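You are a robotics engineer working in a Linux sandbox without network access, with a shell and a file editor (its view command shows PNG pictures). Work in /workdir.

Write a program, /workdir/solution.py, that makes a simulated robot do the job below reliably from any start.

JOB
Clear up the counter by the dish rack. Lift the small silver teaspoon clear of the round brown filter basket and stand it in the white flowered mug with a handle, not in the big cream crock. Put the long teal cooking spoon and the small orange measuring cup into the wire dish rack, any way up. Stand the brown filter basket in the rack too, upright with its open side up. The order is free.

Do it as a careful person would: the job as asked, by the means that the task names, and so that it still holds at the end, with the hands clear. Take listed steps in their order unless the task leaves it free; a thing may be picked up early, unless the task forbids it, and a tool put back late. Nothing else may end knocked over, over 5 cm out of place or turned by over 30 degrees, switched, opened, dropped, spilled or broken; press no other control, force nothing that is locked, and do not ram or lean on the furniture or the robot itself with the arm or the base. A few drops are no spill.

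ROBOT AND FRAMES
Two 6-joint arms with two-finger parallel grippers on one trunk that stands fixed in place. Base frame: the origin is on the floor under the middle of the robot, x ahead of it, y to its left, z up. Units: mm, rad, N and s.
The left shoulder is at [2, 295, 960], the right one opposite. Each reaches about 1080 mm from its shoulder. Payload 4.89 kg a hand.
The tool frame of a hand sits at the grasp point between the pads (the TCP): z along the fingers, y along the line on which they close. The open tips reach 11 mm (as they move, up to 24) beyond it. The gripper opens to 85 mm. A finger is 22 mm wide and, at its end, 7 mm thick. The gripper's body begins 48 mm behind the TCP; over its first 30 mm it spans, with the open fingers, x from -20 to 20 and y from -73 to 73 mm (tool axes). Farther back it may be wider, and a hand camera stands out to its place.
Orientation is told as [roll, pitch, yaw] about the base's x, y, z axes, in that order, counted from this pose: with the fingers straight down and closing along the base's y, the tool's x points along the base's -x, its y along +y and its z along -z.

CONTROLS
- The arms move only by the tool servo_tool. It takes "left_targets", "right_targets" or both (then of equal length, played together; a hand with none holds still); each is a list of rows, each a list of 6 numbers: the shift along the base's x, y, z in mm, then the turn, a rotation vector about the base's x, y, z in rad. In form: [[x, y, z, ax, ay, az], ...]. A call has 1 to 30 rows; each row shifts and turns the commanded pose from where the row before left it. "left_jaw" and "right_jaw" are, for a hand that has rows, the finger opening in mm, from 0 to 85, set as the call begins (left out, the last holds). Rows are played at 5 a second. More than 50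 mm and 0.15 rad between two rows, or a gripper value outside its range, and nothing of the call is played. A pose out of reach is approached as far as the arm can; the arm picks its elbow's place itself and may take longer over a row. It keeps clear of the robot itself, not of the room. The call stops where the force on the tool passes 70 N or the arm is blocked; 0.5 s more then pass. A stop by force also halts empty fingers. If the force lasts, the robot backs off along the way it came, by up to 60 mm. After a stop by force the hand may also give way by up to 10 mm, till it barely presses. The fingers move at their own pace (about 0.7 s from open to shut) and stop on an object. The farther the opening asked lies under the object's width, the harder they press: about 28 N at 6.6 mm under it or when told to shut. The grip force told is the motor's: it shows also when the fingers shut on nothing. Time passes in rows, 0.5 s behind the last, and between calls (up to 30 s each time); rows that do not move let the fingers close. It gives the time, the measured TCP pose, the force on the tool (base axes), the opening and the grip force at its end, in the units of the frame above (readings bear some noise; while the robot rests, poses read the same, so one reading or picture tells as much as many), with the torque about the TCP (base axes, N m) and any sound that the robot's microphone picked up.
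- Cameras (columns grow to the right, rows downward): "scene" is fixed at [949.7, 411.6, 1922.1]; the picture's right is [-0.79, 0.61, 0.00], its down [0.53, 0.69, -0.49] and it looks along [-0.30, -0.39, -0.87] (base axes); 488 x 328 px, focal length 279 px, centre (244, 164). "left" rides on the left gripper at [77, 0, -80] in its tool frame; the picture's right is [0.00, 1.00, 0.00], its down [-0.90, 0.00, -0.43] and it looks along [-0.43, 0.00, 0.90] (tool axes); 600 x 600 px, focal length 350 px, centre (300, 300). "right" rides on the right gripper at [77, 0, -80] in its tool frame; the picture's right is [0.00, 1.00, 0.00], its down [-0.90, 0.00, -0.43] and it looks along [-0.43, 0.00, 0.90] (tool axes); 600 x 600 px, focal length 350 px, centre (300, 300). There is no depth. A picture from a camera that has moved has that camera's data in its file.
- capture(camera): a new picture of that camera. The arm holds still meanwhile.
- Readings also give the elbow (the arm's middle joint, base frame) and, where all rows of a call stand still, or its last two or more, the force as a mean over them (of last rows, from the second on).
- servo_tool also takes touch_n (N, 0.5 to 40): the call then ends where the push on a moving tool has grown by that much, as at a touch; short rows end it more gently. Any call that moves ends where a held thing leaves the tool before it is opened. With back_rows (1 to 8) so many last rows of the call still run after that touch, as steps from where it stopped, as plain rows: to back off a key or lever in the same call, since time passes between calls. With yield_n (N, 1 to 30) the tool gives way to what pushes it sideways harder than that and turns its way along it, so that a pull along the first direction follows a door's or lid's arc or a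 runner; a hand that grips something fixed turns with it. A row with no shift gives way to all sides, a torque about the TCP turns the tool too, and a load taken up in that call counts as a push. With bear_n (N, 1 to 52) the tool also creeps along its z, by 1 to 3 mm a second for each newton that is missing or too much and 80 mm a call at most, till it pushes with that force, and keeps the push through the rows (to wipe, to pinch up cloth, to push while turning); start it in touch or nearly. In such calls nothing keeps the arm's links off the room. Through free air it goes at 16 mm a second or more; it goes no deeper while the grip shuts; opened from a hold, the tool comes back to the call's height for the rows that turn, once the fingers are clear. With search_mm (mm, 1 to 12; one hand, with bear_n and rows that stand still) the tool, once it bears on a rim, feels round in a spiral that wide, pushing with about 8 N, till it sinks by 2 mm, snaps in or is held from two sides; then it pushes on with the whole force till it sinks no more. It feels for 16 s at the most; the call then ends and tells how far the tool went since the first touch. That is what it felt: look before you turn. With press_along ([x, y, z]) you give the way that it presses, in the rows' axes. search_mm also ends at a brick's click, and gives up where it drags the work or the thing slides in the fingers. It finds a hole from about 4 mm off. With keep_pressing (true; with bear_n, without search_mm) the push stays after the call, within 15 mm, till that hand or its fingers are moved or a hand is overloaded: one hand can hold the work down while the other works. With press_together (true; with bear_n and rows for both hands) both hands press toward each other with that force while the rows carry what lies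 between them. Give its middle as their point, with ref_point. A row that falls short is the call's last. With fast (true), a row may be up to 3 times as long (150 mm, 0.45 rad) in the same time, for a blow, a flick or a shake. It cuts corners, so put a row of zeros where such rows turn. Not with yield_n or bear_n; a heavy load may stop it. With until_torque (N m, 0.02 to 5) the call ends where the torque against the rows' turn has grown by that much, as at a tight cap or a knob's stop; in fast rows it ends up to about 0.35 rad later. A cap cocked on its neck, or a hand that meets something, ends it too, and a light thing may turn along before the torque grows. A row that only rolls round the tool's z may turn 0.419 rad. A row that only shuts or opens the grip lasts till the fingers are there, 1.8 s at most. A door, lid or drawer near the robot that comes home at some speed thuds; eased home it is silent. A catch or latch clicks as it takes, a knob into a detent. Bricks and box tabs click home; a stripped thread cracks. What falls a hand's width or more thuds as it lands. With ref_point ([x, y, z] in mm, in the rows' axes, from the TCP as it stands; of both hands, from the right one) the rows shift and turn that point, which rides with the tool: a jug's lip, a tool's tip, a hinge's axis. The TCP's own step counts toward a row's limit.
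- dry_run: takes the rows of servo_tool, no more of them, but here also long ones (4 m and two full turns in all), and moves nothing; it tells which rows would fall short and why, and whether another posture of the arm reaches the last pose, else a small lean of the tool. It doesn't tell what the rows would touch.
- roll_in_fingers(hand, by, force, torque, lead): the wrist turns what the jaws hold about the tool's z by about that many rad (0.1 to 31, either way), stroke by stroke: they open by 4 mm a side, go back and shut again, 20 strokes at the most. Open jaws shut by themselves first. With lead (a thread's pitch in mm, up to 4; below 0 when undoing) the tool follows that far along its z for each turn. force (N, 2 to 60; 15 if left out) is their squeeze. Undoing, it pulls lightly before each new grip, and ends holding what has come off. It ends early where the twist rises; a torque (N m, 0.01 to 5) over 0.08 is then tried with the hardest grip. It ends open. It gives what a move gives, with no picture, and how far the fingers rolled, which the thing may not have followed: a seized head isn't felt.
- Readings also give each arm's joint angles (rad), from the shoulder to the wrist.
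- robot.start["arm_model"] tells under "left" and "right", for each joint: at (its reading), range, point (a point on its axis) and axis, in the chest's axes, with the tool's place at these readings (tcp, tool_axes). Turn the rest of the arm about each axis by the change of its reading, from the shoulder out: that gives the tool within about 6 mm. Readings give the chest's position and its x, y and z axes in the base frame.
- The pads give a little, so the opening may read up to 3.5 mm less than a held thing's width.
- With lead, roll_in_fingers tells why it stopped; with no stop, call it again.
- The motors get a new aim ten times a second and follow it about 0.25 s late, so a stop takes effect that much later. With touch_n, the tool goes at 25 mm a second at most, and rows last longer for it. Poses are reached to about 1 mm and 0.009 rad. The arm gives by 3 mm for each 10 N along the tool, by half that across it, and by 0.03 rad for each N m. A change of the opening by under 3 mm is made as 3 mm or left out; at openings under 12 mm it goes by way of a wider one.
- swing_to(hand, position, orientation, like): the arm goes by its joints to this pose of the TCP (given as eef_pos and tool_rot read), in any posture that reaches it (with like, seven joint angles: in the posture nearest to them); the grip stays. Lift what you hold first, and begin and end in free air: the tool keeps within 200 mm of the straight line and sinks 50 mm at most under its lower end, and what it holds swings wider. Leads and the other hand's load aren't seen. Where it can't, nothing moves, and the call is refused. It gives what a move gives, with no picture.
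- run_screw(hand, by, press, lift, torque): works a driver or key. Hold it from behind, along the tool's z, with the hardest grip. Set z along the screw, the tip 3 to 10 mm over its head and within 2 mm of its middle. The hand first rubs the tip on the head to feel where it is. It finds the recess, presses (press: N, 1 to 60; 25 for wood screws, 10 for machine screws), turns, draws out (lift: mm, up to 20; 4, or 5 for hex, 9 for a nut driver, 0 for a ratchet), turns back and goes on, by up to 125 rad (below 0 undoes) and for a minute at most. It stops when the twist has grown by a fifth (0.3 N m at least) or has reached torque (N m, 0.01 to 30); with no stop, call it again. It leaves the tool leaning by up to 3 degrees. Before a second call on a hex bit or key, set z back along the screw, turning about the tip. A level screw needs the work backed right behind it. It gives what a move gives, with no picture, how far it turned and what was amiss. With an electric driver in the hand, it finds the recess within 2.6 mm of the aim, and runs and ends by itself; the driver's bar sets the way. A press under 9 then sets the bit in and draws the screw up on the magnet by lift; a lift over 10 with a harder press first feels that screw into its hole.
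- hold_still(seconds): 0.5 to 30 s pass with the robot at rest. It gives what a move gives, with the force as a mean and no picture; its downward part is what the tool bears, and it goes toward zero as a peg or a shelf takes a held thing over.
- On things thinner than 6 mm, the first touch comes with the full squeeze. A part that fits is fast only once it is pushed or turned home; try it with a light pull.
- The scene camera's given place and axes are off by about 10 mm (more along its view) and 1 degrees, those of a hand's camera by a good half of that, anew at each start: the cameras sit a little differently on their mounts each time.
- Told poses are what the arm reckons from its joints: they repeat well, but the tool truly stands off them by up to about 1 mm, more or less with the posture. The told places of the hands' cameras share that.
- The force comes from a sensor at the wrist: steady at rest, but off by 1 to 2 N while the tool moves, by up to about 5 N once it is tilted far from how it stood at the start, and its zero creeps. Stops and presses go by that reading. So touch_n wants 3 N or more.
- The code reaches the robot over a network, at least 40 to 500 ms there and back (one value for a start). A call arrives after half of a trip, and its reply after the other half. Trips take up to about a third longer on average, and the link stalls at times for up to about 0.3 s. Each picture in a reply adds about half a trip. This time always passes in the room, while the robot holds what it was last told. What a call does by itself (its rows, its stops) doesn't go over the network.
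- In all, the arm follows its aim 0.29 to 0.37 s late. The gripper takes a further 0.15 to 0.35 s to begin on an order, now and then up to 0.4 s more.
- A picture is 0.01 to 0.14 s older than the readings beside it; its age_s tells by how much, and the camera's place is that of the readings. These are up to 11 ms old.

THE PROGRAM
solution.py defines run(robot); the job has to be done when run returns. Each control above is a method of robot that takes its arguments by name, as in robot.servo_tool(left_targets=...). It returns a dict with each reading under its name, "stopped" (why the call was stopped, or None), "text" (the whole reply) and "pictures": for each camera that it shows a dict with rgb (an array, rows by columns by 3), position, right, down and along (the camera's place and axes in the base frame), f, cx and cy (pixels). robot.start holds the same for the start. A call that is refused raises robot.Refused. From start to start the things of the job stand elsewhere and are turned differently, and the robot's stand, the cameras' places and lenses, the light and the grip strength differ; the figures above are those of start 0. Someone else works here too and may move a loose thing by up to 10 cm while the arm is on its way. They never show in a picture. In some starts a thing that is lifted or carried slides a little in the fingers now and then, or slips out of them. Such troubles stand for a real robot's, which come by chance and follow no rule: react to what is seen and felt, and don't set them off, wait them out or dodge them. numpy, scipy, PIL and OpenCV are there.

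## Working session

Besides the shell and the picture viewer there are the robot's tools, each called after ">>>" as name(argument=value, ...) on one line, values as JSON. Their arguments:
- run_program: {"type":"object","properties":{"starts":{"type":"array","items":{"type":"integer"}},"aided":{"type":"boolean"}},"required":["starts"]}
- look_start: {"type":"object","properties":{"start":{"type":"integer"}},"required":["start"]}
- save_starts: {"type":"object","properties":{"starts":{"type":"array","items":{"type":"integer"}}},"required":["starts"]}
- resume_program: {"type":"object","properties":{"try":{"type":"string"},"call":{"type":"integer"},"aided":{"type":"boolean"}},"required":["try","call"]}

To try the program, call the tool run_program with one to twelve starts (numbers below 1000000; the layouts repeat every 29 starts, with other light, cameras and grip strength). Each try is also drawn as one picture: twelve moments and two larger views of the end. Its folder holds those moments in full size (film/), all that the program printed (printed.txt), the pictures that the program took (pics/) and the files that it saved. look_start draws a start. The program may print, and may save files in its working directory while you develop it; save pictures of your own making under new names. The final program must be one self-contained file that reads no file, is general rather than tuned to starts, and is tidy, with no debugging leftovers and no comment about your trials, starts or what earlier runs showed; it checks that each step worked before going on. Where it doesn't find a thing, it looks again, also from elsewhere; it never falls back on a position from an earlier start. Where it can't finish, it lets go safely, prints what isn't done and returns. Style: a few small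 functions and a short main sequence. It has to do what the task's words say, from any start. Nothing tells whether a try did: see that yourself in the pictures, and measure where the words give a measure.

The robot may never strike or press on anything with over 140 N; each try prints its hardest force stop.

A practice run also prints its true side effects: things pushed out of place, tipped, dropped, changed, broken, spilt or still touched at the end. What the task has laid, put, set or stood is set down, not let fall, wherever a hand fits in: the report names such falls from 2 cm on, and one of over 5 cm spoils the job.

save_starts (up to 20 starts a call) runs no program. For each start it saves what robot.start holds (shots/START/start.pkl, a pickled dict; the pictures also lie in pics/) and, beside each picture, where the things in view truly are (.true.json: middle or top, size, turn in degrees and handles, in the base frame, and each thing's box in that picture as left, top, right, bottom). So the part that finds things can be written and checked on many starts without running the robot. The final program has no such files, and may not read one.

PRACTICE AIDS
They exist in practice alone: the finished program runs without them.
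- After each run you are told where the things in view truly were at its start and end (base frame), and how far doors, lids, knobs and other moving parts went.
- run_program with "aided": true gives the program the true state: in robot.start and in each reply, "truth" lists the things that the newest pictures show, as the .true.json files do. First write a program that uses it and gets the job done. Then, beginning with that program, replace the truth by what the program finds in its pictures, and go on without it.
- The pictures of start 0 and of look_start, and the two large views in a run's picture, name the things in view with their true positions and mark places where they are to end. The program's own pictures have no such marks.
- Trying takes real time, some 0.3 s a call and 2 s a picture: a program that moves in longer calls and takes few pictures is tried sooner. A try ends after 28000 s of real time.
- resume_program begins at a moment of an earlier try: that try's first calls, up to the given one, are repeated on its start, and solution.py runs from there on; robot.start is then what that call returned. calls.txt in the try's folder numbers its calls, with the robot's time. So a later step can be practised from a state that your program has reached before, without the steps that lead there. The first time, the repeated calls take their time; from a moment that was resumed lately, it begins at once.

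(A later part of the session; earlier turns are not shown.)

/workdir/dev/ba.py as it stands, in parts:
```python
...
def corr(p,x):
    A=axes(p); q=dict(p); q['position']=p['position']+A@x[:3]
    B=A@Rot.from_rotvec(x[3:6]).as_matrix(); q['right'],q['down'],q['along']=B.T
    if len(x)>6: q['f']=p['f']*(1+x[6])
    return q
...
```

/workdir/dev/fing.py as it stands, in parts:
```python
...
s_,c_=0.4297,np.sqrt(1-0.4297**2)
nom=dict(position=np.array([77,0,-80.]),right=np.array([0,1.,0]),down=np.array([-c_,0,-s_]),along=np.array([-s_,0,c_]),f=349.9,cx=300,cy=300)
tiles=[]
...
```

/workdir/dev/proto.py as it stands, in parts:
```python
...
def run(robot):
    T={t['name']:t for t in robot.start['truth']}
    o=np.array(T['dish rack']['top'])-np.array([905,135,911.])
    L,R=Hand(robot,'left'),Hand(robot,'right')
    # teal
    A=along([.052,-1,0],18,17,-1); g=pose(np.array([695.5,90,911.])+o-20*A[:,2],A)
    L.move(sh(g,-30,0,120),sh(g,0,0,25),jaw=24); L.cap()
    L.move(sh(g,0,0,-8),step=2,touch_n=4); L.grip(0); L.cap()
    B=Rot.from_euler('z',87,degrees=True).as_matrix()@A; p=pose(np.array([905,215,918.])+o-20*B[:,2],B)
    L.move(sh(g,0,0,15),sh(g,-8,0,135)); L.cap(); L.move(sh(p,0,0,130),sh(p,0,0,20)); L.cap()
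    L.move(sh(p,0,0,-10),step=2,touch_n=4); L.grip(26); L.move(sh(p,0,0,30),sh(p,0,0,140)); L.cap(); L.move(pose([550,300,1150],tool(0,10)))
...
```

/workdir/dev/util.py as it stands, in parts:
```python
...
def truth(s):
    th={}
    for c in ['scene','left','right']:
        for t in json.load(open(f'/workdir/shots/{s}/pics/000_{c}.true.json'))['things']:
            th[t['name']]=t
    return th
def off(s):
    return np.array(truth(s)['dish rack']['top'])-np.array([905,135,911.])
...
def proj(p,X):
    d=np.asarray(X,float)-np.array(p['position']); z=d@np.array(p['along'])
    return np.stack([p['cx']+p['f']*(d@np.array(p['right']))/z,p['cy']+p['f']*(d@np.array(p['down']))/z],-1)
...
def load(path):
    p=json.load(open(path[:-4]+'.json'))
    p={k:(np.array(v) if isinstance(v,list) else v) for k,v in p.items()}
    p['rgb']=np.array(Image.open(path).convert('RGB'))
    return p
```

View /tmp/m.png

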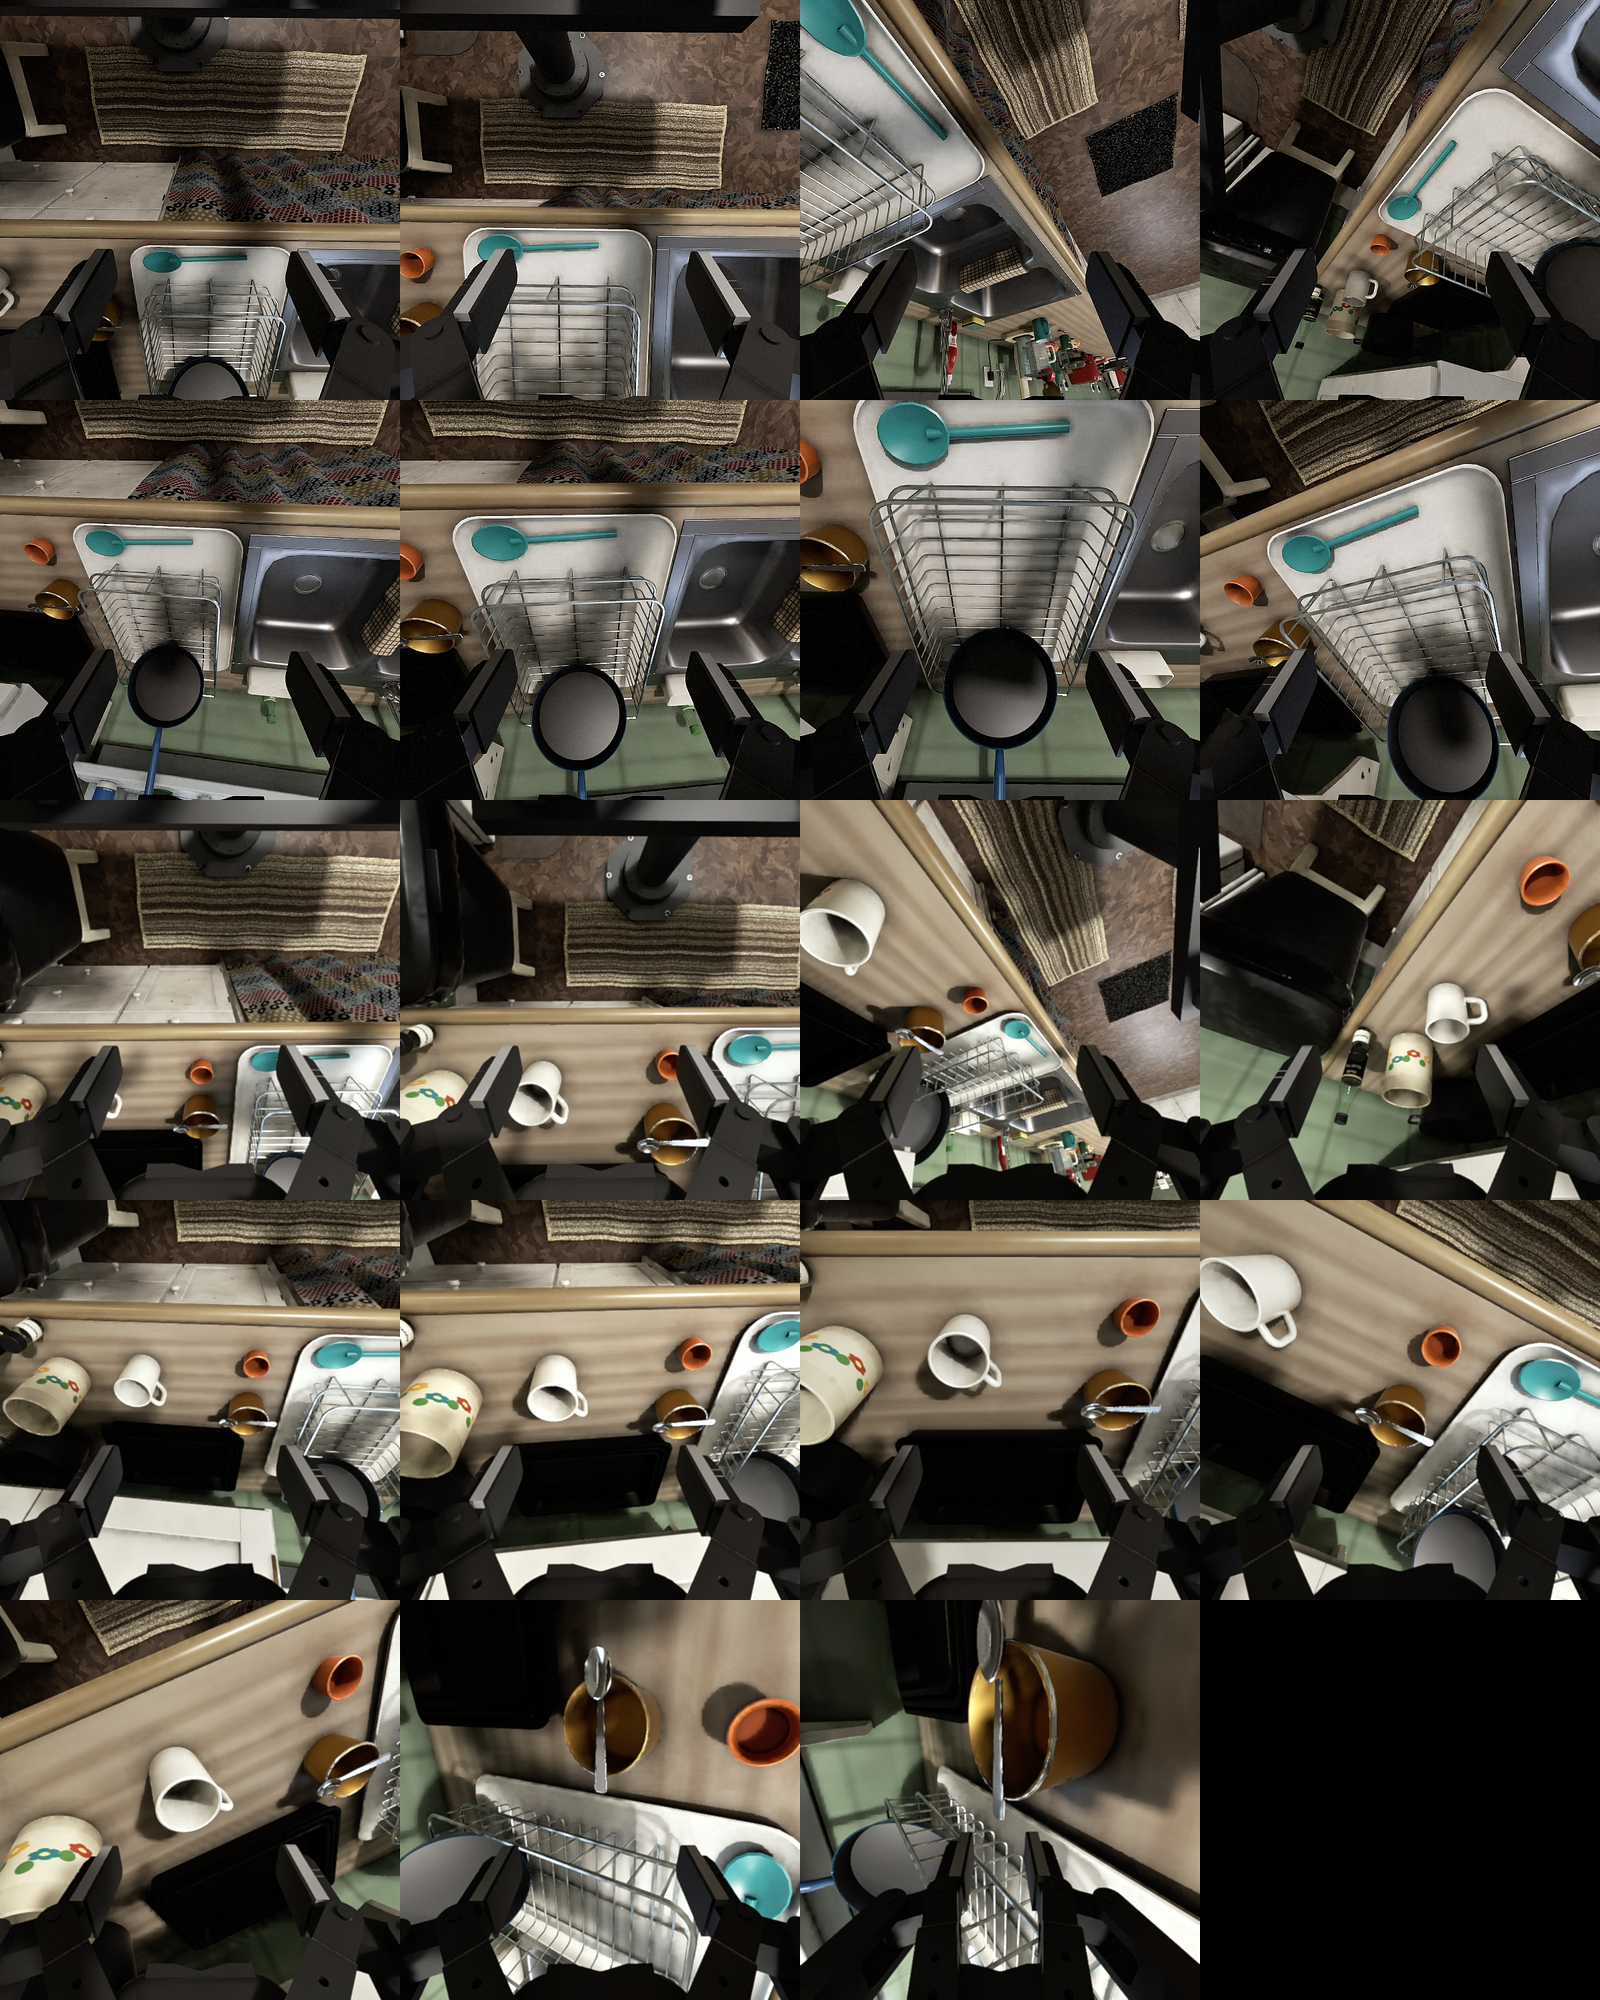

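```bash
cd /workdir; cat > dev/data.py <<'E'
import sys,glob; sys.path.insert(0,'/workdir/dev')
from ba import *
X2=pickle.load(open('/workdir/dev/ba2.pkl','rb'))
SS=(1,5,7,11,13,16,18,25,27,28)
def pics(s,h): return [corr(load(f),X2[s,h]) for f in sorted(glob.glob(f'/workdir/runs/008_start{s}/pics/*_{h}.png'))]
def mugc(t): 
    a=np.radians(t['yaw']); return np.array(t['centre'])-19.5*np.array([np.cos(a),np.sin(a),0])
E
cat > /tmp/c.py <<'E'
import sys; sys.path.insert(0,'/workdir/dev')
from data import *
import matplotlib; matplotlib.use('Agg')
E
python3 /tmp/c.py; cat > /tmp/c.py <<'E'
import sys; sys.path.insert(0,'/workdir/dev')
from data import *
a=np.linspace(0,6.28,60)
def ring(c,r,z): return np.c_[c[0]+r*np.cos(a),c[1]+r*np.sin(a),np.full(60,z)]
tiles=[]
for s in SS:
    T=truth(s); o=off(s); row=[]
    for h,ix in (('right',6),('left',5)):
        p=pics(s,h)[ix]; hsv=cv2.cvtColor(cv2.GaussianBlur(p['rgb'],(0,0),1),cv2.COLOR_RGB2HSV).astype(float)
        c=T['quarter cup measure']['centre']; b=T['coffee filter basket']['centre']; m=mugc(T['mug']); t=T['cooking spoon']['centre']
        M={'cup':np.vstack([ring(c,23,934),ring(c,18,903)]),'bask':np.vstack([ring(b,42,962),ring(b,35,904)]),'mug':np.vstack([ring(m,36,993),ring(m,35,903)]),'teal':ring(np.array(t)+[4,-75,0],24,912),'wood':ring(o+[900,-260,0],40,900)}
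        out=f'{s:2d}{h[0]}'
        for k,P in M.items():
            if (h=='left')!=(k=='teal') and k!='cup': continue
            mk=np.zeros((600,600),np.uint8); cv2.fillConvexPoly(mk,cv2.convexHull(proj(p,P).astype(np.int32)),1); v=hsv[mk>0]
            if len(v)<10: continue
            v[:,0]=(v[:,0]*2+60)%360-60
            q=np.percentile(v,[10,50,90],axis=0).astype(int)
            out+=f' {k} h{q[0,0]}-{q[2,0]} s{q[0,1]}-{q[2,1]} v{q[0,2]}-{q[2,2]}|'
        print(out)
    tiles.append(cv2.resize(pics(s,'right')[6]['rgb'][60:420],None,fx=.66,fy=.66,interpolation=cv2.INTER_AREA))
Image.fromarray(np.vstack([np.hstack(tiles[i:i+4]+[tiles[0]*0]*(4-len(tiles[i:i+4]))) for i in (0,4,8)])).save('/tmp/m.png')
E
python3 /tmp/c.py
```

```text
 1r cup h6-22 s187-246 v27-159| bask h14-56 s29-238 v17-156| mug h38-54 s13-74 v40-225| wood h32-36 s63-78 v111-149|
 1l cup h18-22 s165-226 v96-169| teal h178-180 s145-164 v90-125|
 5r cup h6-20 s195-234 v30-132| bask h8-42 s12-236 v12-152| mug h30-46 s8-43 v42-217| wood h28-34 s39-62 v97-145|
 5l teal h186-188 s134-164 v141-175|
 7r cup h4-22 s176-245 v33-168| bask h10-71 s20-239 v17-165| mug h32-42 s13-80 v40-233| wood h28-32 s66-82 v107-145|
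 7l teal h174-178 s128-147 v120-156|
11r cup h4-20 s184-246 v26-167| bask h8-36 s24-238 v14-133| mug h30-36 s27-90 v43-224| wood h28-30 s82-97 v108-141|
11l teal h172-176 s136-158 v96-116|
13r cup h4-22 s189-245 v31-168| bask h10-38 s31-242 v19-160| mug h36-40 s28-91 v45-230| wood h32-34 s79-96 v115-155|
13l teal h174-174 s136-153 v130-171|
16r cup h4-20 s195-245 v34-142| bask h6-32 s21-234 v16-172| mug h26-32 s31-79 v39-207| wood h24-28 s68-84 v101-142|
16l teal h182-184 s144-161 v120-150|
18r cup h4-22 s193-248 v19-126| bask h12-50 s15-242 v10-118| mug h38-48 s17-69 v28-183| wood h34-36 s57-72 v83-116|
18l cup h20-22 s171-225 v89-170| teal h182-184 s145-166 v104-140|
25r cup h4-20 s179-246 v26-155| bask h8-34 s13-241 v9-142| mug h28-34 s32-90 v32-177| wood h26-28 s71-87 v90-121|
25l teal h180-182 s133-161 v85-117|
27r cup h4-22 s190-247 v28-130| bask h12-160 s14-234 v13-155| mug h36-46 s19-49 v41-207| wood h30-34 s50-75 v93-130|
27l teal h184-188 s144-166 v127-166|
28r cup h4-20 s193-240 v18-126| bask h6-218 s9-222 v15-150| mug h36-48 s12-64 v33-193| wood h30-34 s56-78 v68-101|
28l teal h182-186 s133-166 v95-132|Traceback (most recent call last):
  File "/tmp/c.py", line 3, in <module>
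    import matplotlib; matplotlib.use('Agg')
    ^^^^^^^^^^^^^^^^^
ModuleNotFoundError: No module named 'matplotlib'
```

View /tmp/m.png

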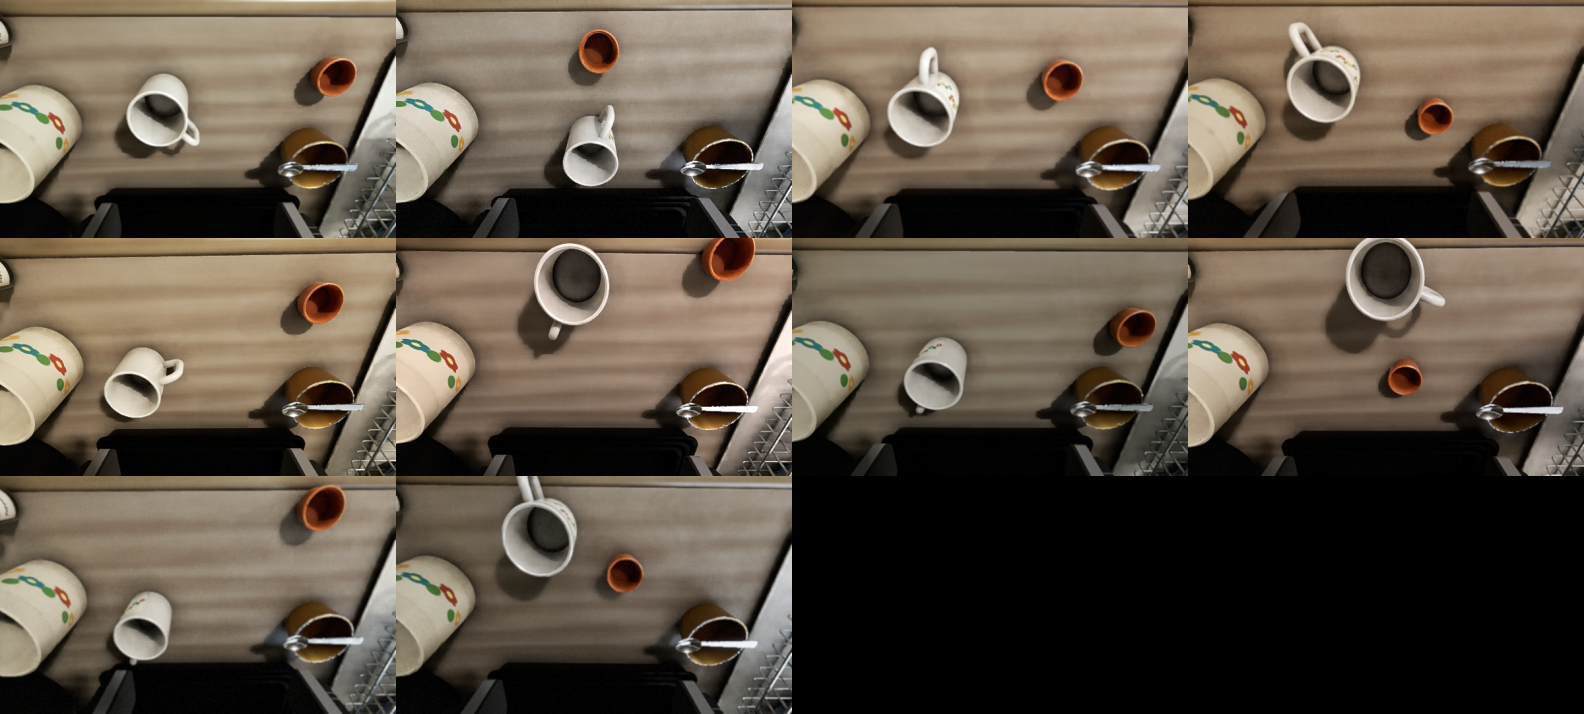

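```bash
cd /workdir; cat > dev/vis.py <<'E'
import itertools
from types import SimpleNamespace

import cv2
import numpy as np
from scipy.optimize import least_squares
from scipy.spatial import cKDTree
from scipy.spatial.transform import Rotation

UP = np.array([0.0, 0.0, 1.0])
COUNTER = 900.0
CLEAR_ROWS = 345
rng = np.random.default_rng(0)


def unit(v):
    return v / np.linalg.norm(v, axis=-1, keepdims=True)


def shift(offset):
    offset = np.asarray(offset, float)
    pose = np.tile(np.eye(4), offset.shape[:-1] + (1, 1))
    pose[..., :3, 3] = offset
    return pose


def turn(degrees):
    vector = np.radians(degrees)
    pose = shift(0 * vector)
    pose[..., :3, :3] = Rotation.from_rotvec(vector).as_matrix()
    return pose


def carry(pose, points):
    return points @ np.swapaxes(pose[..., :3, :3], -1, -2) + pose[..., None, :3, 3]


def nudged(pose, offset, degrees):
    out = turn(degrees) @ pose
    out[..., :3, 3] = pose[..., :3, 3] + offset
    return out


def segments(corners, step):
    """Middles and directions of short pieces of a polyline, shape (n, 2, 3)."""
    corners = np.asarray(corners, float)
    far = np.r_[0, np.cumsum(np.linalg.norm(np.diff(corners, axis=0), axis=1))]
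    at = np.linspace(0, far[-1], int(far[-1] / step) + 2)
    dots = np.stack([np.interp(at, far, c) for c in corners.T], 1)
    return np.stack([(dots[1:] + dots[:-1]) / 2, unit(np.diff(dots, axis=0))], 1)


def oval(centre, a, b, step):
    t = np.linspace(0, 2 * np.pi, 60)
    return segments(centre + np.outer(np.cos(t), a) + np.outer(np.sin(t), b), step)


def ring(radius, z, step):
    return oval([0, 0, z], [radius, 0, 0], [0, radius, 0], step)


def vessel(top, foot, height):
    h = height / 2
    outline = np.vstack([ring(top, h, top / 6), ring(foot, -h, foot / 3)])
    wall = [ring(foot + (top - foot) * k - 1, -h + height * k, top / 3) for k in np.linspace(0, 1, 5)]
    return outline, np.vstack(wall)[:, 0]


def spoon(length, bowl, breadth, neck, end, rise):
    h = length / 2
    middle, z = [rise, 0, bowl / 2 - h], bowl - h
    handle = segments([[0, neck, z], [0, end, h], [0, -end, h], [0, -neck, z]], length / 35)
    outline = np.vstack([handle, oval(middle, [0, breadth / 2, 0], [0, 0, bowl / 2], length / 25)])
    return outline, outline[:, 0] * [1, 0.8, 0.98]


def mug():
    outline, wall = vessel(39, 38, 95)
    grip = [[38, 0, 32], [66, 0, 32], [74, 0, 15], [72, 0, -10], [58, 0, -26], [38, 0, -28]]
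    sides = [segments(np.add(grip, [0, y, 0]), 9) for y in (-6, 6)]
    return np.vstack([outline, ring(34.5, 47.5, 9), *sides]), np.vstack([wall, segments(grip, 5)[:, 0]])


def rail(x, y, z, step):
    return segments([[x, y, z], [25 - x, y, z], [7 - x, y - 7, z], [-x, y - 25, z],
                     [-x, 25 - y, z], [7 - x, 7 - y, z], [25 - x, -y, z], [x, -y, z]], step)


def rack():
    return np.vstack([rail(202, 142.5, 116, 12), rail(202, 142.5, 67, 24)]), None


def thing(shape, hue=None, saturation=None):
    outline, body = shape
    return SimpleNamespace(outline=outline, body=body, hue=hue, saturation=saturation,
                           size=np.linalg.norm(outline[:, 0], axis=1).max())


THINGS = {
    "cooking spoon": thing(spoon(236, 87, 64, 6, 6, 0), (160, 205), (0.35, 1)),
    "measuring cup": thing(vessel(26.5, 21, 35), (-10, 25), (0.58, 1)),
    "teaspoon": thing(spoon(135, 43, 28, 3.5, 7, 5)),
    "filter basket": thing(vessel(47.5, 39, 65), (22, 50), (0.55, 1)),
    "mug": thing(mug(), (-60, 300), (0, 0.2)),
    "dish rack": thing(rack()),
}


class View:
    def __init__(self, picture, mount):
        axes = Rotation.from_matrix(np.c_[picture["right"], picture["down"], picture["along"]]).as_matrix()
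        self.eye = picture["position"] + axes @ mount[:3]
        self.axes = axes @ turn(mount[3:])[:3, :3]
        self.focal, self.centre = picture["f"], complex(picture["cx"] - 0.5, picture["cy"] - 0.5)
        self.rgb = picture["rgb"][:CLEAR_ROWS]
        self.maps = {}

    def pixels(self, points):
        p = (points - self.eye.astype(np.float32)) @ self.axes.astype(np.float32)
        return self.centre + self.focal * (p[..., 0] + 1j * p[..., 1]) / np.maximum(p[..., 2], 1)

    def layer(self, name, blur):
        if (name, blur) not in self.maps:
            smooth = cv2.GaussianBlur(self.rgb.astype(np.float32) / 255, (0, 0), 0.8)
            raw = edge_map(smooth) if name == "edges" else colour_map(smooth, THINGS[name])
            self.maps[name, blur] = cv2.GaussianBlur(np.dstack([raw, np.ones_like(smooth[..., 0])]), (0, 0), blur)
        return self.maps[name, blur]

    def sample(self, name, blur, pixels):
        return cv2.remap(self.layer(name, blur), pixels.real.astype(np.float32), pixels.imag.astype(np.float32), cv2.INTER_LINEAR)


def edge_map(image):
    slope = cv2.Sobel(image, -1, 1, 0, scale=1 / 8) + 1j * cv2.Sobel(image, -1, 0, 1, scale=1 / 8)
    square = (slope ** 2).mean(axis=2)
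    square /= np.abs(square) + 0.02 ** 2
    return np.dstack([square.real, square.imag])


def colour_map(image, model):
    hue, saturation, value = cv2.split(cv2.cvtColor(image, cv2.COLOR_RGB2HSV))
    hue = (hue + 60) % 360 - 60
    inside = ((hue >= model.hue[0]) & (hue <= model.hue[1])
              & (saturation >= model.saturation[0]) & (saturation <= model.saturation[1]))
    return np.where(value < 0.15, 0.3, inside).astype(np.float32)


def support(name, poses, views, blur, thin=1, parts=False):
    model = THINGS[name]
    poses = poses.astype(np.float32)
    outline = model.outline[::thin].astype(np.float32)
    points, ahead = carry(poses, outline[:, 0]), carry(poses, outline.sum(axis=1))
    edges = colour = 1e-6
    for view in views:
        at = view.pixels(points)
        way = (view.pixels(ahead) - at) ** 2
        way /= np.abs(way) + 1e-6
        e = view.sample("edges", blur, at)
        edges = edges + np.stack([-(e[..., 0] * way.real + e[..., 1] * way.imag).mean(1), e[..., 2].mean(1)])
    score = edges[0] / np.maximum(edges[1], min(2, len(views)))
    if model.hue:
        points = carry(poses, model.body[::thin].astype(np.float32))
        for view in views:
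            colour = colour + view.sample(name, blur, view.pixels(points)).mean(1).T
        c = colour[0] / np.maximum(colour[1], min(2, len(views)))
        return (score, c) if parts else (score + c) / 2
    return (score, score) if parts else score


def refine(name, poses, views, spread=12.0):
    free = np.array([1, 1, 0, 0, 0, 1] if name in ("mug", "dish rack") else [1] * 6)
    scale = free * np.repeat([1, 57 / THINGS[name].size], 3)
    if "spoon" in name:
        pass
    while spread > 0.2:
        blur, count = (3.0, 40) if spread > 3 else (1.0, 80)
        steps = rng.normal(size=(len(poses), count, 6)) * scale * spread * rng.uniform(0, 1, (len(poses), count, 1))
        steps[:, 0] = 0
        steps = steps.reshape(-1, 6)
        tries = nudged(np.repeat(poses, count, axis=0), steps[:, :3], steps[:, 3:])
        scores = support(name, tries, views, blur, 2 if spread > 3 else 1).reshape(-1, count)
        order = np.argsort(-scores.max(axis=1))[:max(3, int(0.85 * len(poses)))]
        poses = tries.reshape(-1, count, 4, 4)[order, scores.argmax(axis=1)[order]]
        spread *= 0.87
    return poses[0], scores.max()
E
cat > /tmp/t.py <<'E'
import sys,time; sys.path.insert(0,'/workdir/dev')
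from data import *
import vis; from vis import *
def V(p): return View(p,np.zeros(6))
def tp(s):
    T=truth(s); o=off(s); P={}
    P['measuring cup']=shift(np.r_[T['quarter cup measure']['centre'][:2],917.5])
    P['filter basket']=shift(np.r_[T['coffee filter basket']['centre'][:2],932.5])
    P['mug']=shift(np.r_[mugc(T['mug'])[:2],947.5])@turn([0,0,T['mug']['yaw']])
    lie=turn([0,-90,0])
    P['teaspoon']=shift(np.r_[T['teaspoon']['centre'][:2],966.5])@turn([0,0,-90])@lie
    P['cooking spoon']=shift(T['cooking spoon']['centre'])@turn([0,0,-87])@lie
    P['dish rack']=shift(o+[945,135,900])
    return P
if __name__=='__main__':
  np.set_printoptions(precision=1,suppress=True,linewidth=200)
  R={}
  for s in SS:
    r=[V(p) for p in pics(s,'right')]; l=[V(p) for p in pics(s,'left')]
    for n,P in tp(s).items():
        vs=l[4:8] if n in('cooking spoon','dish rack') else r[5:9]
        t=time.time(); Q,sc=refine(n,np.array([P]*6),vs,6); t=time.time()-t
        d=np.r_[Q[:3,3]-P[:3,3],Rotation.from_matrix(Q[:3,:3]@P[:3,:3].T).as_rotvec(degrees=True)]
        R.setdefault(n,[]).append(np.r_[d,100*np.ravel(support(n,Q[None],vs,1.0,parts=True)),t])
  for n,v in R.items(): print(n); print(np.array(v))
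E
cp /tmp/t.py dev/tvis.py; python3 dev/tvis.py
```

```text
measuring cup
[[ 0.9 -1.7 -1.9 -1.2  4.8  3.6 60.8 81.4  0.3]
 [ 1.  -1.3 -0.3  2.6  4.1 -5.7 65.4 82.6  0.3]
 [-0.   1.4  1.2  1.6  5.4  3.3 58.7 82.   0.3]
 [ 0.4  1.3 -1.4  2.3  5.9  1.9 59.2 87.6  0.3]
 [-1.6  0.2 -0.1 -0.5  4.9  1.7 61.  86.2  0.3]
 [ 0.7 -2.7 -0.3 -0.1  1.3  3.4 64.1 92.4  0.3]
 [-1.3  0.2 -0.2 -0.8  5.3 -2.2 57.3 80.2  0.3]
 [ 0.5 -1.6 -0.3  2.7  4.7  2.5 57.3 89.6  0.3]
 [ 1.2 -1.8 -0.1  0.9  0.7 -4.4 60.1 84.6  0.3]
 [-1.2 -0.5 -0.9  3.5  5.  11.  57.9 80.9  0.3]]
filter basket
[[ 1.6 -1.2 -2.7 -0.9  3.6  9.6 44.2 58.6  0.2]
 [ 2.2 -0.1 -2.6 -0.6  3.1  0.2 45.6 55.7  0.2]
 [ 0.2  1.9  0.9 -0.4  3.3  1.4 44.4 57.4  0.2]
 [ 0.3  1.  -1.  -1.   3.2 -8.4 45.6 62.9  0.2]
 [-2.2 -0.4  0.7 -0.3  2.6  0.3 43.3 65.3  0.2]
 [ 0.9 -2.5 -0.9 -0.5  3.1  0.8 44.2 59.1  0.2]
 [-1.5 -0.1  0.5  0.1  3.   0.1 40.8 55.2  0.2]
 [ 1.1 -1.2 -1.4 -0.   2.8  1.2 38.2 59.5  0.2]
 [ 1.  -2.9  0.5 -1.2  3.5 -1.6 44.3 48.5  0.2]
 [-0.3 -1.3 -1.3 -1.9  2.8 -1.3 43.6 45.9  0.2]]
mug
[[ 2.6 -2.   0.   0.   0.   2.3 51.1 85.1  0.3]
 [ 2.9  0.4  0.   0.   0.   0.5 44.  95.4  0.3]
 [ 0.2 -0.5  0.   0.   0.  -1.9 50.1 82.9  0.3]
 [ 0.1  0.5  0.   0.   0.  -1.7 53.6 74.4  0.3]
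 [-0.6  1.7  0.   0.   0.   1.8 47.3 73.1  0.3]
 [ 2.5 -1.7  0.   0.   0.  -1.1 46.5 73.5  0.3]
 [ 1.3  0.3  0.   0.   0.  -1.6 39.4 90.3  0.2]
 [ 1.7 -2.1  0.   0.   0.   0.5 50.4 69.6  0.3]
 [ 4.3 -1.7  0.   0.   0.  -2.2 39.5 91.3  0.3]
 [-0.3  0.6  0.   0.   0.   0.1 52.7 91.1  0.2]]
teaspoon
[[ 2.3 -1.1 -0.8 -0.5 -5.3  0.1 68.7 68.7  0.1]
 [ 2.4  1.   0.  -0.4 -1.8  0.1 69.6 69.6  0.1]
 [ 1.9  2.8  1.4 -0.4 -5.3 -0.3 68.7 68.7  0.1]
 [ 1.2  1.4  0.2 -0.5 -6.3 -0.1 64.1 64.1  0.1]
 [-1.3  0.7  1.6 -1.2 -0.9 -1.1 63.7 63.7  0.1]
 [ 2.3 -2.   0.2 -0.7 -4.9 -0.4 64.9 64.9  0.1]
 [-0.4  0.2  0.7 -0.2 -4.4 -0.  65.7 65.7  0.1]
 [ 2.  -0.8 -0.3 -0.6 -3.4  0.  71.  71.   0.1]
 [ 1.9 -1.   1.2 -1.2 -4.8 -0.8 68.2 68.2  0.1]
 [-0.5  0.  -0.  -0.6 -3.6 -0.2 69.3 69.3  0.1]]
cooking spoon
[[ 0.3  0.2  9.6 -1.7  1.5  0.1 73.9 80.3  0.3]
 [ 0.9 -0.7  0.3 -2.2  2.5 -0.2 74.4 80.6  0.3]
 [ 1.7  1.   1.1 -1.5  6.2  0.3 77.  68.8  0.3]
 [ 2.7 -0.9  2.6 -2.2  3.9  0.3 71.3 76.2  0.3]
 [ 1.4 -0.6  0.8 -2.3  5.5 -0.  78.6 76.9  0.3]
 [ 0.1 -3.3  1.1 -1.9  5.2  0.2 76.1 80.7  0.3]
 [ 0.8 -1.2  0.8 -2.1  5.6 -0.  71.6 81.7  0.3]
 [-0.2 -1.8  0.3 -1.7  4.1  0.1 70.2 74.6  0.3]
 [-0.2 -2.7 -0.4 -1.9  3.7 -0.2 76.6 86.2  0.3]
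 [-1.5 -0.2 -1.5 -2.6  2.7 -0.2 74.3 78.1  0.3]]
dish rack
[[ 6.5  7.8  0.   0.   0.   1.1 44.9 44.9  0.1]
 [ 1.8 -1.6  0.   0.   0.  -0.9 48.2 48.2  0.2]
 [ 5.8  1.7  0.   0.   0.  -0.  50.  50.   0.2]
 [ 7.3  4.9  0.   0.   0.   0.5 36.2 36.2  0.2]
 [ 1.1  0.3  0.   0.   0.  -0.2 48.6 48.6  0.1]
 [ 0.  -3.2  0.   0.   0.  -0.3 56.9 56.9  0.1]
 [ 4.7 -1.4  0.   0.   0.   0.1 54.9 54.9  0.1]
 [ 3.4 -0.9  0.   0.   0.   0.  48.9 48.9  0.1]
 [ 0.  -5.   0.   0.   0.  -1.2 63.5 63.5  0.1]
 [-1.6 -0.5  0.   0.   0.  -0.6 65.4 65.4  0.1]]
```

```bash
cd /workdir; cat >> dev/tvis.py <<'E'
def draw(v,poses,k=2,crop=None):
    im=cv2.resize(v.rgb,None,fx=k,fy=k,interpolation=cv2.INTER_CUBIC).copy()
    for n,P in poses.items():
        for z in v.pixels(carry(P,THINGS[n].outline[:,0])):
            cv2.circle(im,(int(((z.real+.5)*k-.5)*16),int(((z.imag+.5)*k-.5)*16)),20,(255,0,255),-1,cv2.LINE_AA,4)
    return im
E
cat > /tmp/o.py <<'E'
import sys; sys.path.insert(0,'/workdir/dev')
from tvis import *
s=7
r=[V(p) for p in pics(s,'right')]; l=[V(p) for p in pics(s,'left')]
P={n:shift([0.5,1.2,0])@p for n,p in tp(s).items()}
Image.fromarray(np.vstack([np.hstack([draw(r[7],P)[:,200:1000],draw(r[9],P)[:,200:1000]]),np.hstack([draw(l[6],P)[:,200:1000],draw(l[7],P)[:,200:1000]])])).save('/tmp/m.png')
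E
python3 /tmp/o.py
```

```text
(no output)
```

View /tmp/m.png

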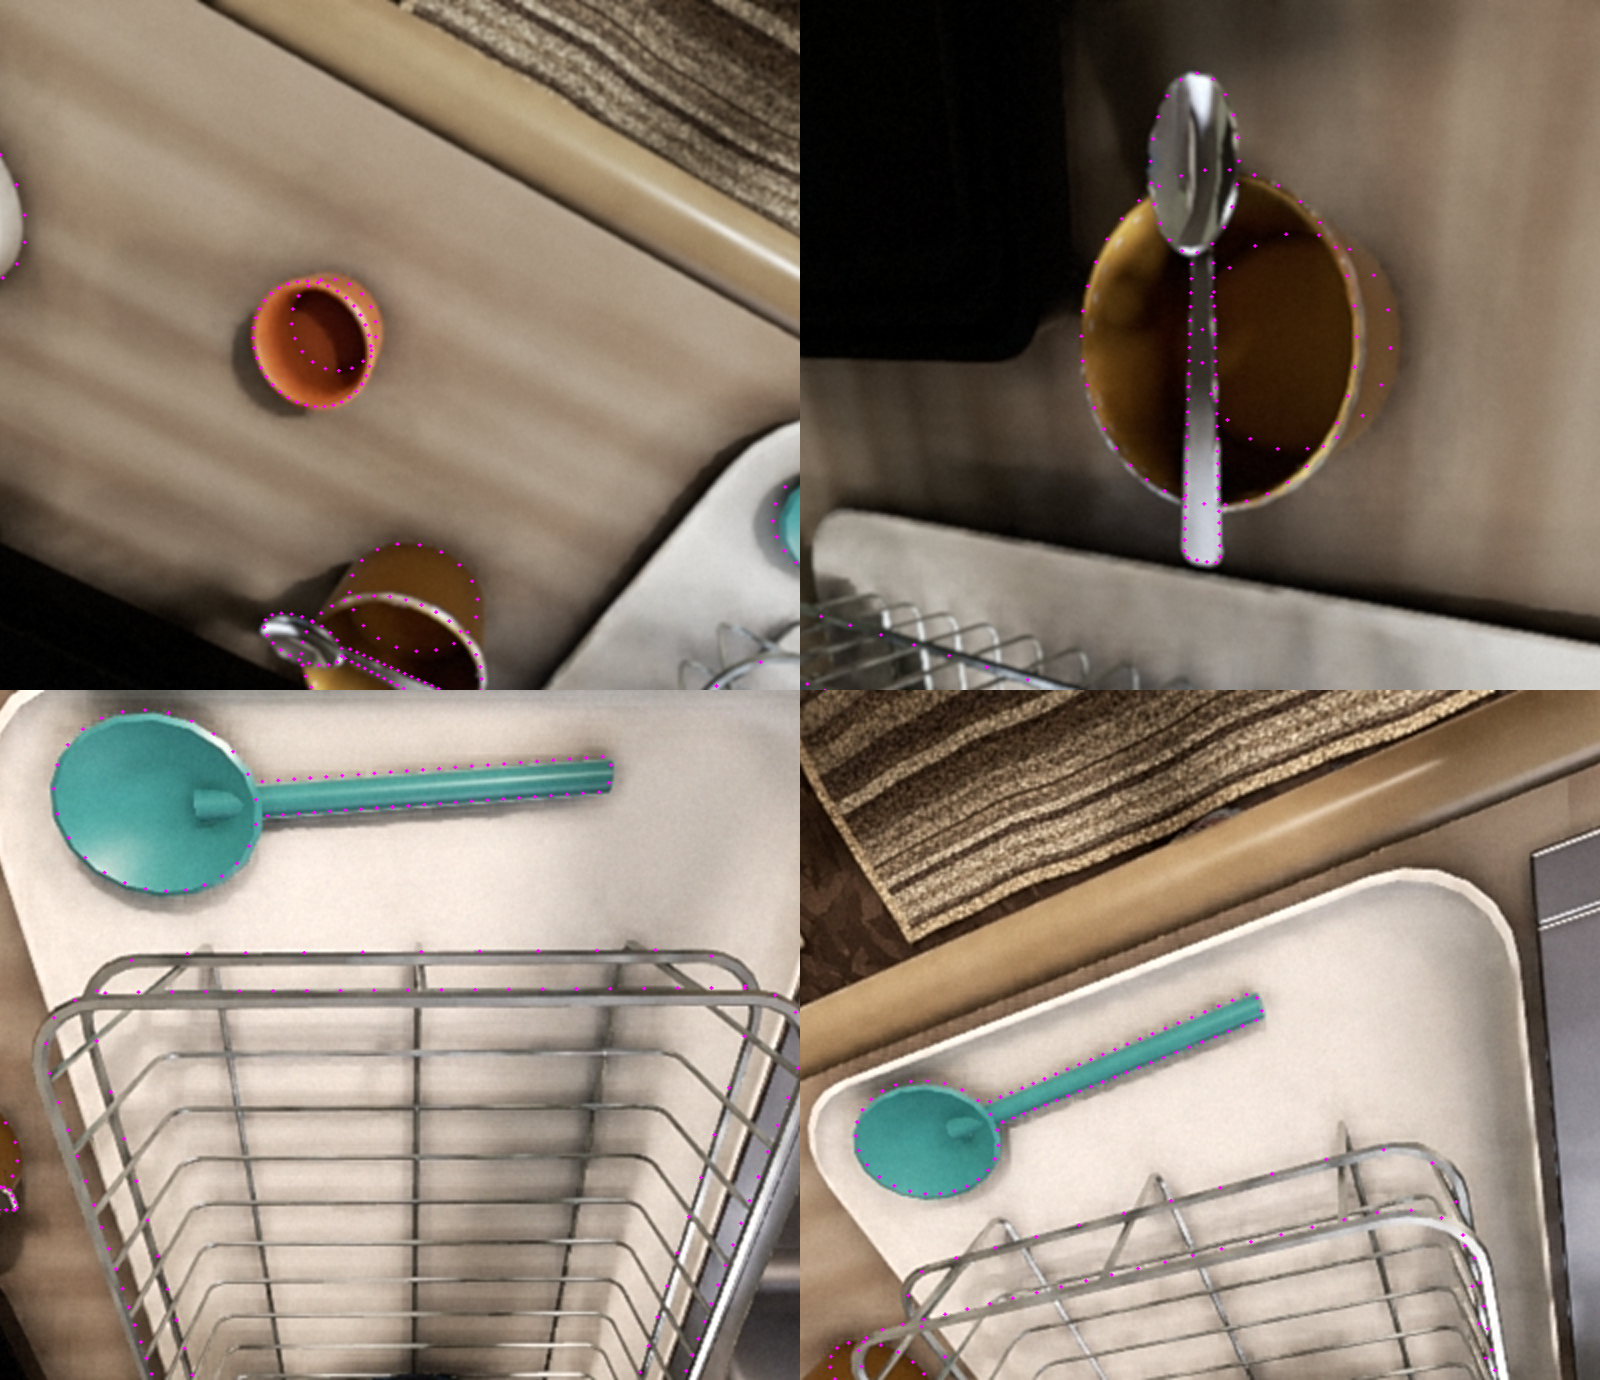

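```bash
cd /workdir; cat > /tmp/o.py <<'E'
import sys; sys.path.insert(0,'/workdir/dev')
from tvis import *
from scipy.optimize import minimize
np.set_printoptions(precision=1,suppress=True,linewidth=200)
D=[]
for s in SS:
    r=[V(p) for p in pics(s,'right')]; l=[V(p) for p in pics(s,'left')]; P=tp(s)
    Q,_=refine('teaspoon',np.array([P['teaspoon']]*6),r[5:10],4); dr=Q[:3,3]-P['teaspoon'][:3,3]; dr[2]=0; dr[0]-=.8
    Q,_=refine('cooking spoon',np.array([P['cooking spoon']]*6),l[4:],4); dl=Q[:3,3]-P['cooking spoon'][:3,3]; dl[2]=0; dl[0]-=.5
    D.append((r[4:10],l[3:],P,dr,dl))
def sc(n,shape,left=False,dz=0):
    THINGS[n].outline=shape
    return np.mean([np.ravel(support(n,(shift((dl if left else dr)+[0,0,dz])@P[n])[None],l if left else r,1.0,parts=True)[0]) for r,l,P,dr,dl in D])
for n,h,rs in (('measuring cup',17.5,range(18,30)),('filter basket',32.5,range(38,51)),('mug',47.5,range(31,43))):
    for z in (h,-h): 
        print(n,z,list(rs))
        for dz in (-3,-1.5,0,1.5): print('  ',dz,np.array([100*sc(n,ring(r,z+dz,5)) for r in rs]))
for z0 in (116,67):
    print('front rail x 196..208')
    for z in range(z0-6,z0+7,2): print(z,np.array([100*sc('dish rack',segments([[-x,-110,z],[-x,110,z]],8),True) for x in range(192,210)]))
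    for sg in (1,-1):
      print('side rail y 134..152',sg)
      for z in range(z0-6,z0+7,3): print(z,np.array([100*sc('dish rack',segments([[-170,sg*y,z],[100,sg*y,z]],8),True) for y in range(134,153)]))
E
python3 /tmp/o.py
```

```text
measuring cup 17.5 [18, 19, 20, 21, 22, 23, 24, 25, 26, 27, 28, 29]
   -3 [23.6 32.6 42.9 53.3 61.4 65.6 66.8 67.5 68.3 66.4 60.  49.6]
   -1.5 [21.4 29.2 39.2 50.7 60.7 66.7 68.7 70.2 72.2 70.5 62.5 49.4]
   0 [20.  26.4 35.3 46.8 58.5 67.  70.8 72.8 74.3 72.  62.5 47.6]
   1.5 [19.1 24.5 32.2 42.8 55.  65.8 72.3 74.4 74.3 70.3 59.7 44.8]
measuring cup -17.5 [18, 19, 20, 21, 22, 23, 24, 25, 26, 27, 28, 29]
   -3 [ 7.  11.3 15.8 19.5 21.3 21.3 20.  18.4 17.1 16.  14.9 13.7]
   -1.5 [ 4.9  9.2 14.6 19.4 22.5 23.1 21.7 19.8 18.4 17.4 16.5 15.4]
   0 [ 3.1  7.1 12.6 18.6 23.  24.6 23.4 21.3 19.8 18.9 18.2 17.3]
   1.5 [ 2.   5.3 10.6 17.  22.7 25.6 25.1 23.1 21.5 20.6 19.9 19.2]
filter basket 32.5 [38, 39, 40, 41, 42, 43, 44, 45, 46, 47, 48, 49, 50]
   -3 [10.3 14.7 19.7 24.7 29.2 33.8 38.5 40.7 41.8 43.2 44.9 42.3 35.8]
   -1.5 [ 6.4 10.5 15.7 21.5 27.7 34.1 39.9 42.7 43.6 44.6 46.8 45.4 39.6]
   0 [ 3.8  7.4 11.9 17.7 24.6 32.3 39.8 44.9 46.8 46.5 46.  44.7 39.1]
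   1.5 [ 2.8  5.7  9.4 14.3 20.3 28.1 37.1 45.4 49.2 47.8 44.4 41.2 35.5]
filter basket -32.5 [38, 39, 40, 41, 42, 43, 44, 45, 46, 47, 48, 49, 50]
   -3 [24.5 25.3 25.  23.7 22.1 21.1 20.2 19.6 18.9 18.  16.8 15.2 13.7]
   -1.5 [23.6 25.4 26.  25.1 23.3 21.5 20.2 19.5 18.7 17.8 16.5 15.1 13.6]
   0 [21.5 24.4 26.3 26.5 24.8 22.4 20.5 19.2 18.2 17.1 15.9 14.7 13.5]
   1.5 [18.5 22.2 25.4 26.9 26.  23.7 21.1 19.1 17.5 16.2 15.2 14.3 13.4]
mug 47.5 [31, 32, 33, 34, 35, 36, 37, 38, 39, 40, 41, 42]
   -3 [16.4 23.9 32.6 41.2 47.9 51.5 52.1 51.7 53.7 55.1 52.2 45.3]
   -1.5 [11.6 18.5 28.6 41.1 53.  59.2 58.6 57.1 60.3 63.2 58.1 46.4]
   0 [ 8.4 14.1 23.9 38.8 55.2 64.6 65.  63.9 66.8 68.9 61.3 45. ]
   1.5 [ 7.3 12.1 21.1 36.1 53.6 65.4 70.1 71.6 71.6 69.8 60.  42.5]
mug -47.5 [31, 32, 33, 34, 35, 36, 37, 38, 39, 40, 41, 42]
   -3 [22.8 25.3 28.3 31.1 32.3 31.2 28.5 24.7 20.9 18.2 16.5 15. ]
   -1.5 [21.1 23.6 26.8 30.7 33.5 33.7 31.2 26.7 22.  18.8 17.2 16. ]
   0 [19.6 21.7 24.8 29.2 33.4 35.2 33.8 29.4 24.1 19.9 18.  16.9]
   1.5 [18.5 20.1 22.8 27.2 32.  35.2 35.6 32.6 27.2 21.9 19.2 17.8]
front rail x 196..208
110 [46.5 49.1 53.6 54.1 49.1 46.2 44.7 39.3 34.6 31.5 24.8 15.8 10.6  9.8 11.1 13.6 18.6 22.3]
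112 [43.3 47.6 52.8 57.8 56.1 51.  50.7 49.6 43.8 38.1 31.  21.1 13.5 10.1  9.6 11.2 15.2 21.5]
114 [34.9 40.9 48.1 56.4 60.8 57.2 53.3 54.6 53.1 48.3 42.  31.1 19.2 12.5  9.7  9.3 11.7 18. ]
116 [26.1 30.4 37.5 47.9 59.  62.2 57.5 55.8 57.3 55.3 52.3 45.3 32.4 20.3 13.7 10.   8.8 12.7]
118 [20.4 22.1 25.7 33.5 47.2 60.2 62.2 58.1 58.7 58.8 56.9 54.9 47.1 34.3 23.8 16.9 11.2  8.7]
120 [17.4 18.3 18.7 21.2 29.4 45.4 59.  60.8 59.5 61.2 59.8 58.6 56.  47.  36.2 28.4 21.5 14.2]
122 [14.  15.7 16.4 16.3 17.9 26.4 42.5 54.7 57.7 60.7 62.7 60.7 59.8 55.4 45.8 37.9 33.1 27.2]
side rail y 134..152 1
110 [20.3 25.6 29.7 32.  34.6 36.7 35.5 32.3 29.5 29.6 32.2 35.3 39.1 43.4 45.6 44.7 40.7 37.2 35.7]
113 [20.9 22.7 24.  24.6 24.3 24.6 26.1 27.9 29.6 34.1 41.4 46.3 48.8 49.4 47.2 43.9 39.6 35.3 31.2]
116 [17.6 17.4 17.4 16.7 16.2 16.7 20.1 27.3 35.8 43.6 49.2 51.6 52.5 51.9 48.8 43.  35.6 29.3 24.4]
119 [13.4 11.9 10.9 10.7 12.1 15.8 22.6 30.9 39.2 47.6 51.6 51.3 52.3 52.1 47.4 38.8 29.4 23.5 21.1]
122 [ 7.5  6.6  7.2  9.6 14.7 21.8 28.8 34.6 39.1 44.3 49.3 51.2 50.1 46.3 40.3 33.3 27.3 23.2 20.4]
side rail y 134..152 -1
110 [13.1 14.2 12.3  9.4  7.   5.4  3.7  2.5  2.   2.9  6.1 11.2 16.  18.5 20.  21.5 22.8 24.1 24.2]
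113 [12.   9.7  7.5  6.1  4.8  3.5  2.8  3.3  5.9 10.9 16.3 19.  19.6 20.7 21.9 23.4 24.2 21.9 16.8]
116 [ 7.9  6.7  5.7  4.4  3.5  3.8  5.8 10.  15.2 18.7 19.5 20.1 21.3 22.8 24.2 22.4 17.1 11.6  7.7]
119 [ 6.3  5.8  5.   4.8  5.9  9.1 13.9 17.8 19.1 19.8 21.  22.1 23.3 22.1 16.8 10.6  6.4  4.1  3.1]
122 [ 6.2  6.1  6.6  8.4 12.2 16.3 18.3 19.1 20.4 21.3 22.  21.4 16.7 10.3  5.9  3.7  3.   2.8  2.6]
front rail x 196..208
61 [36.5 44.8 52.5 59.3 62.5 60.8 59.2 61.2 60.6 54.6 42.6 27.4 18.1 16.9 18.3 19.  18.5 17.8]
63 [25.1 33.4 43.  53.3 61.3 62.9 60.  60.8 64.4 64.5 57.9 42.6 25.9 17.6 16.4 17.3 17.9 18. ]
65 [16.3 21.5 29.8 41.5 54.6 62.7 62.2 59.7 62.5 66.3 67.  59.4 42.5 26.8 19.3 17.  16.7 16.9]
67 [12.8 14.4 18.4 26.8 40.6 55.4 62.5 60.9 60.4 63.7 67.3 67.6 58.6 42.5 29.7 22.3 18.4 16.7]
69 [12.5 12.2 13.2 16.5 24.9 39.8 54.4 60.2 59.9 61.7 64.6 67.5 66.4 56.4 43.5 33.1 25.5 20.5]
71 [14.3 12.1 12.  12.8 15.7 24.2 38.6 51.2 56.6 59.6 62.8 65.1 66.9 63.3 54.2 44.8 36.  28.7]
73 [16.5 13.  12.2 12.4 13.  16.1 24.7 36.7 46.4 53.  59.8 63.5 65.4 65.  59.2 52.4 45.8 38.1]
side rail y 134..152 1
61 [ 6.6  9.5 12.5 15.7 19.  22.1 26.  31.3 37.7 45.  51.4 54.7 55.2 54.3 52.  48.7 43.7 36.9 28.4]
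64 [ 7.   9.5 11.8 14.4 17.7 21.9 28.1 37.  46.3 52.9 55.9 56.3 55.1 52.7 49.9 45.8 39.1 30.8 23.1]
67 [ 7.7 10.3 12.8 15.4 19.5 26.3 35.4 43.6 49.5 53.5 54.8 53.5 52.2 51.  47.1 40.  32.  25.9 22.4]
70 [ 7.   9.6 12.9 18.3 26.1 35.1 42.5 46.9 48.8 49.8 50.1 49.7 48.8 46.6 41.7 35.1 30.1 28.2 27.4]
73 [ 7.6 11.4 17.4 26.4 35.1 41.2 44.8 46.2 45.5 44.5 44.5 44.5 42.9 40.1 37.9 36.7 35.6 34.2 32.6]
side rail y 134..152 -1
61 [-4.1 -3.2 -1.8 -0.1  1.5  2.8  4.1  7.6 15.8 26.7 34.5 35.6 32.9 32.7 38.  44.  43.8 36.1 25. ]
64 [-0.3  0.5  1.4  2.3  3.7  6.5 13.1 23.9 34.4 38.2 35.2 31.4 32.6 38.2 42.1 38.6 28.9 18.6 11.8]
67 [ 1.4  2.1  3.4  6.  10.9 19.8 31.2 39.1 38.5 32.6 29.4 32.5 37.7 38.2 31.4 20.5 11.8  7.3  5.4]
70 [ 3.9  6.4  9.8 15.4 24.5 34.5 39.1 35.7 29.1 27.8 32.4 35.9 32.7 23.3 13.1  6.6  4.1  4.   5.9]
73 [10.  13.4 19.6 28.7 36.  36.1 30.8 26.5 28.6 33.9 34.4 27.2 16.4  7.8  3.6  2.2  3.1  6.8 13.2]
```

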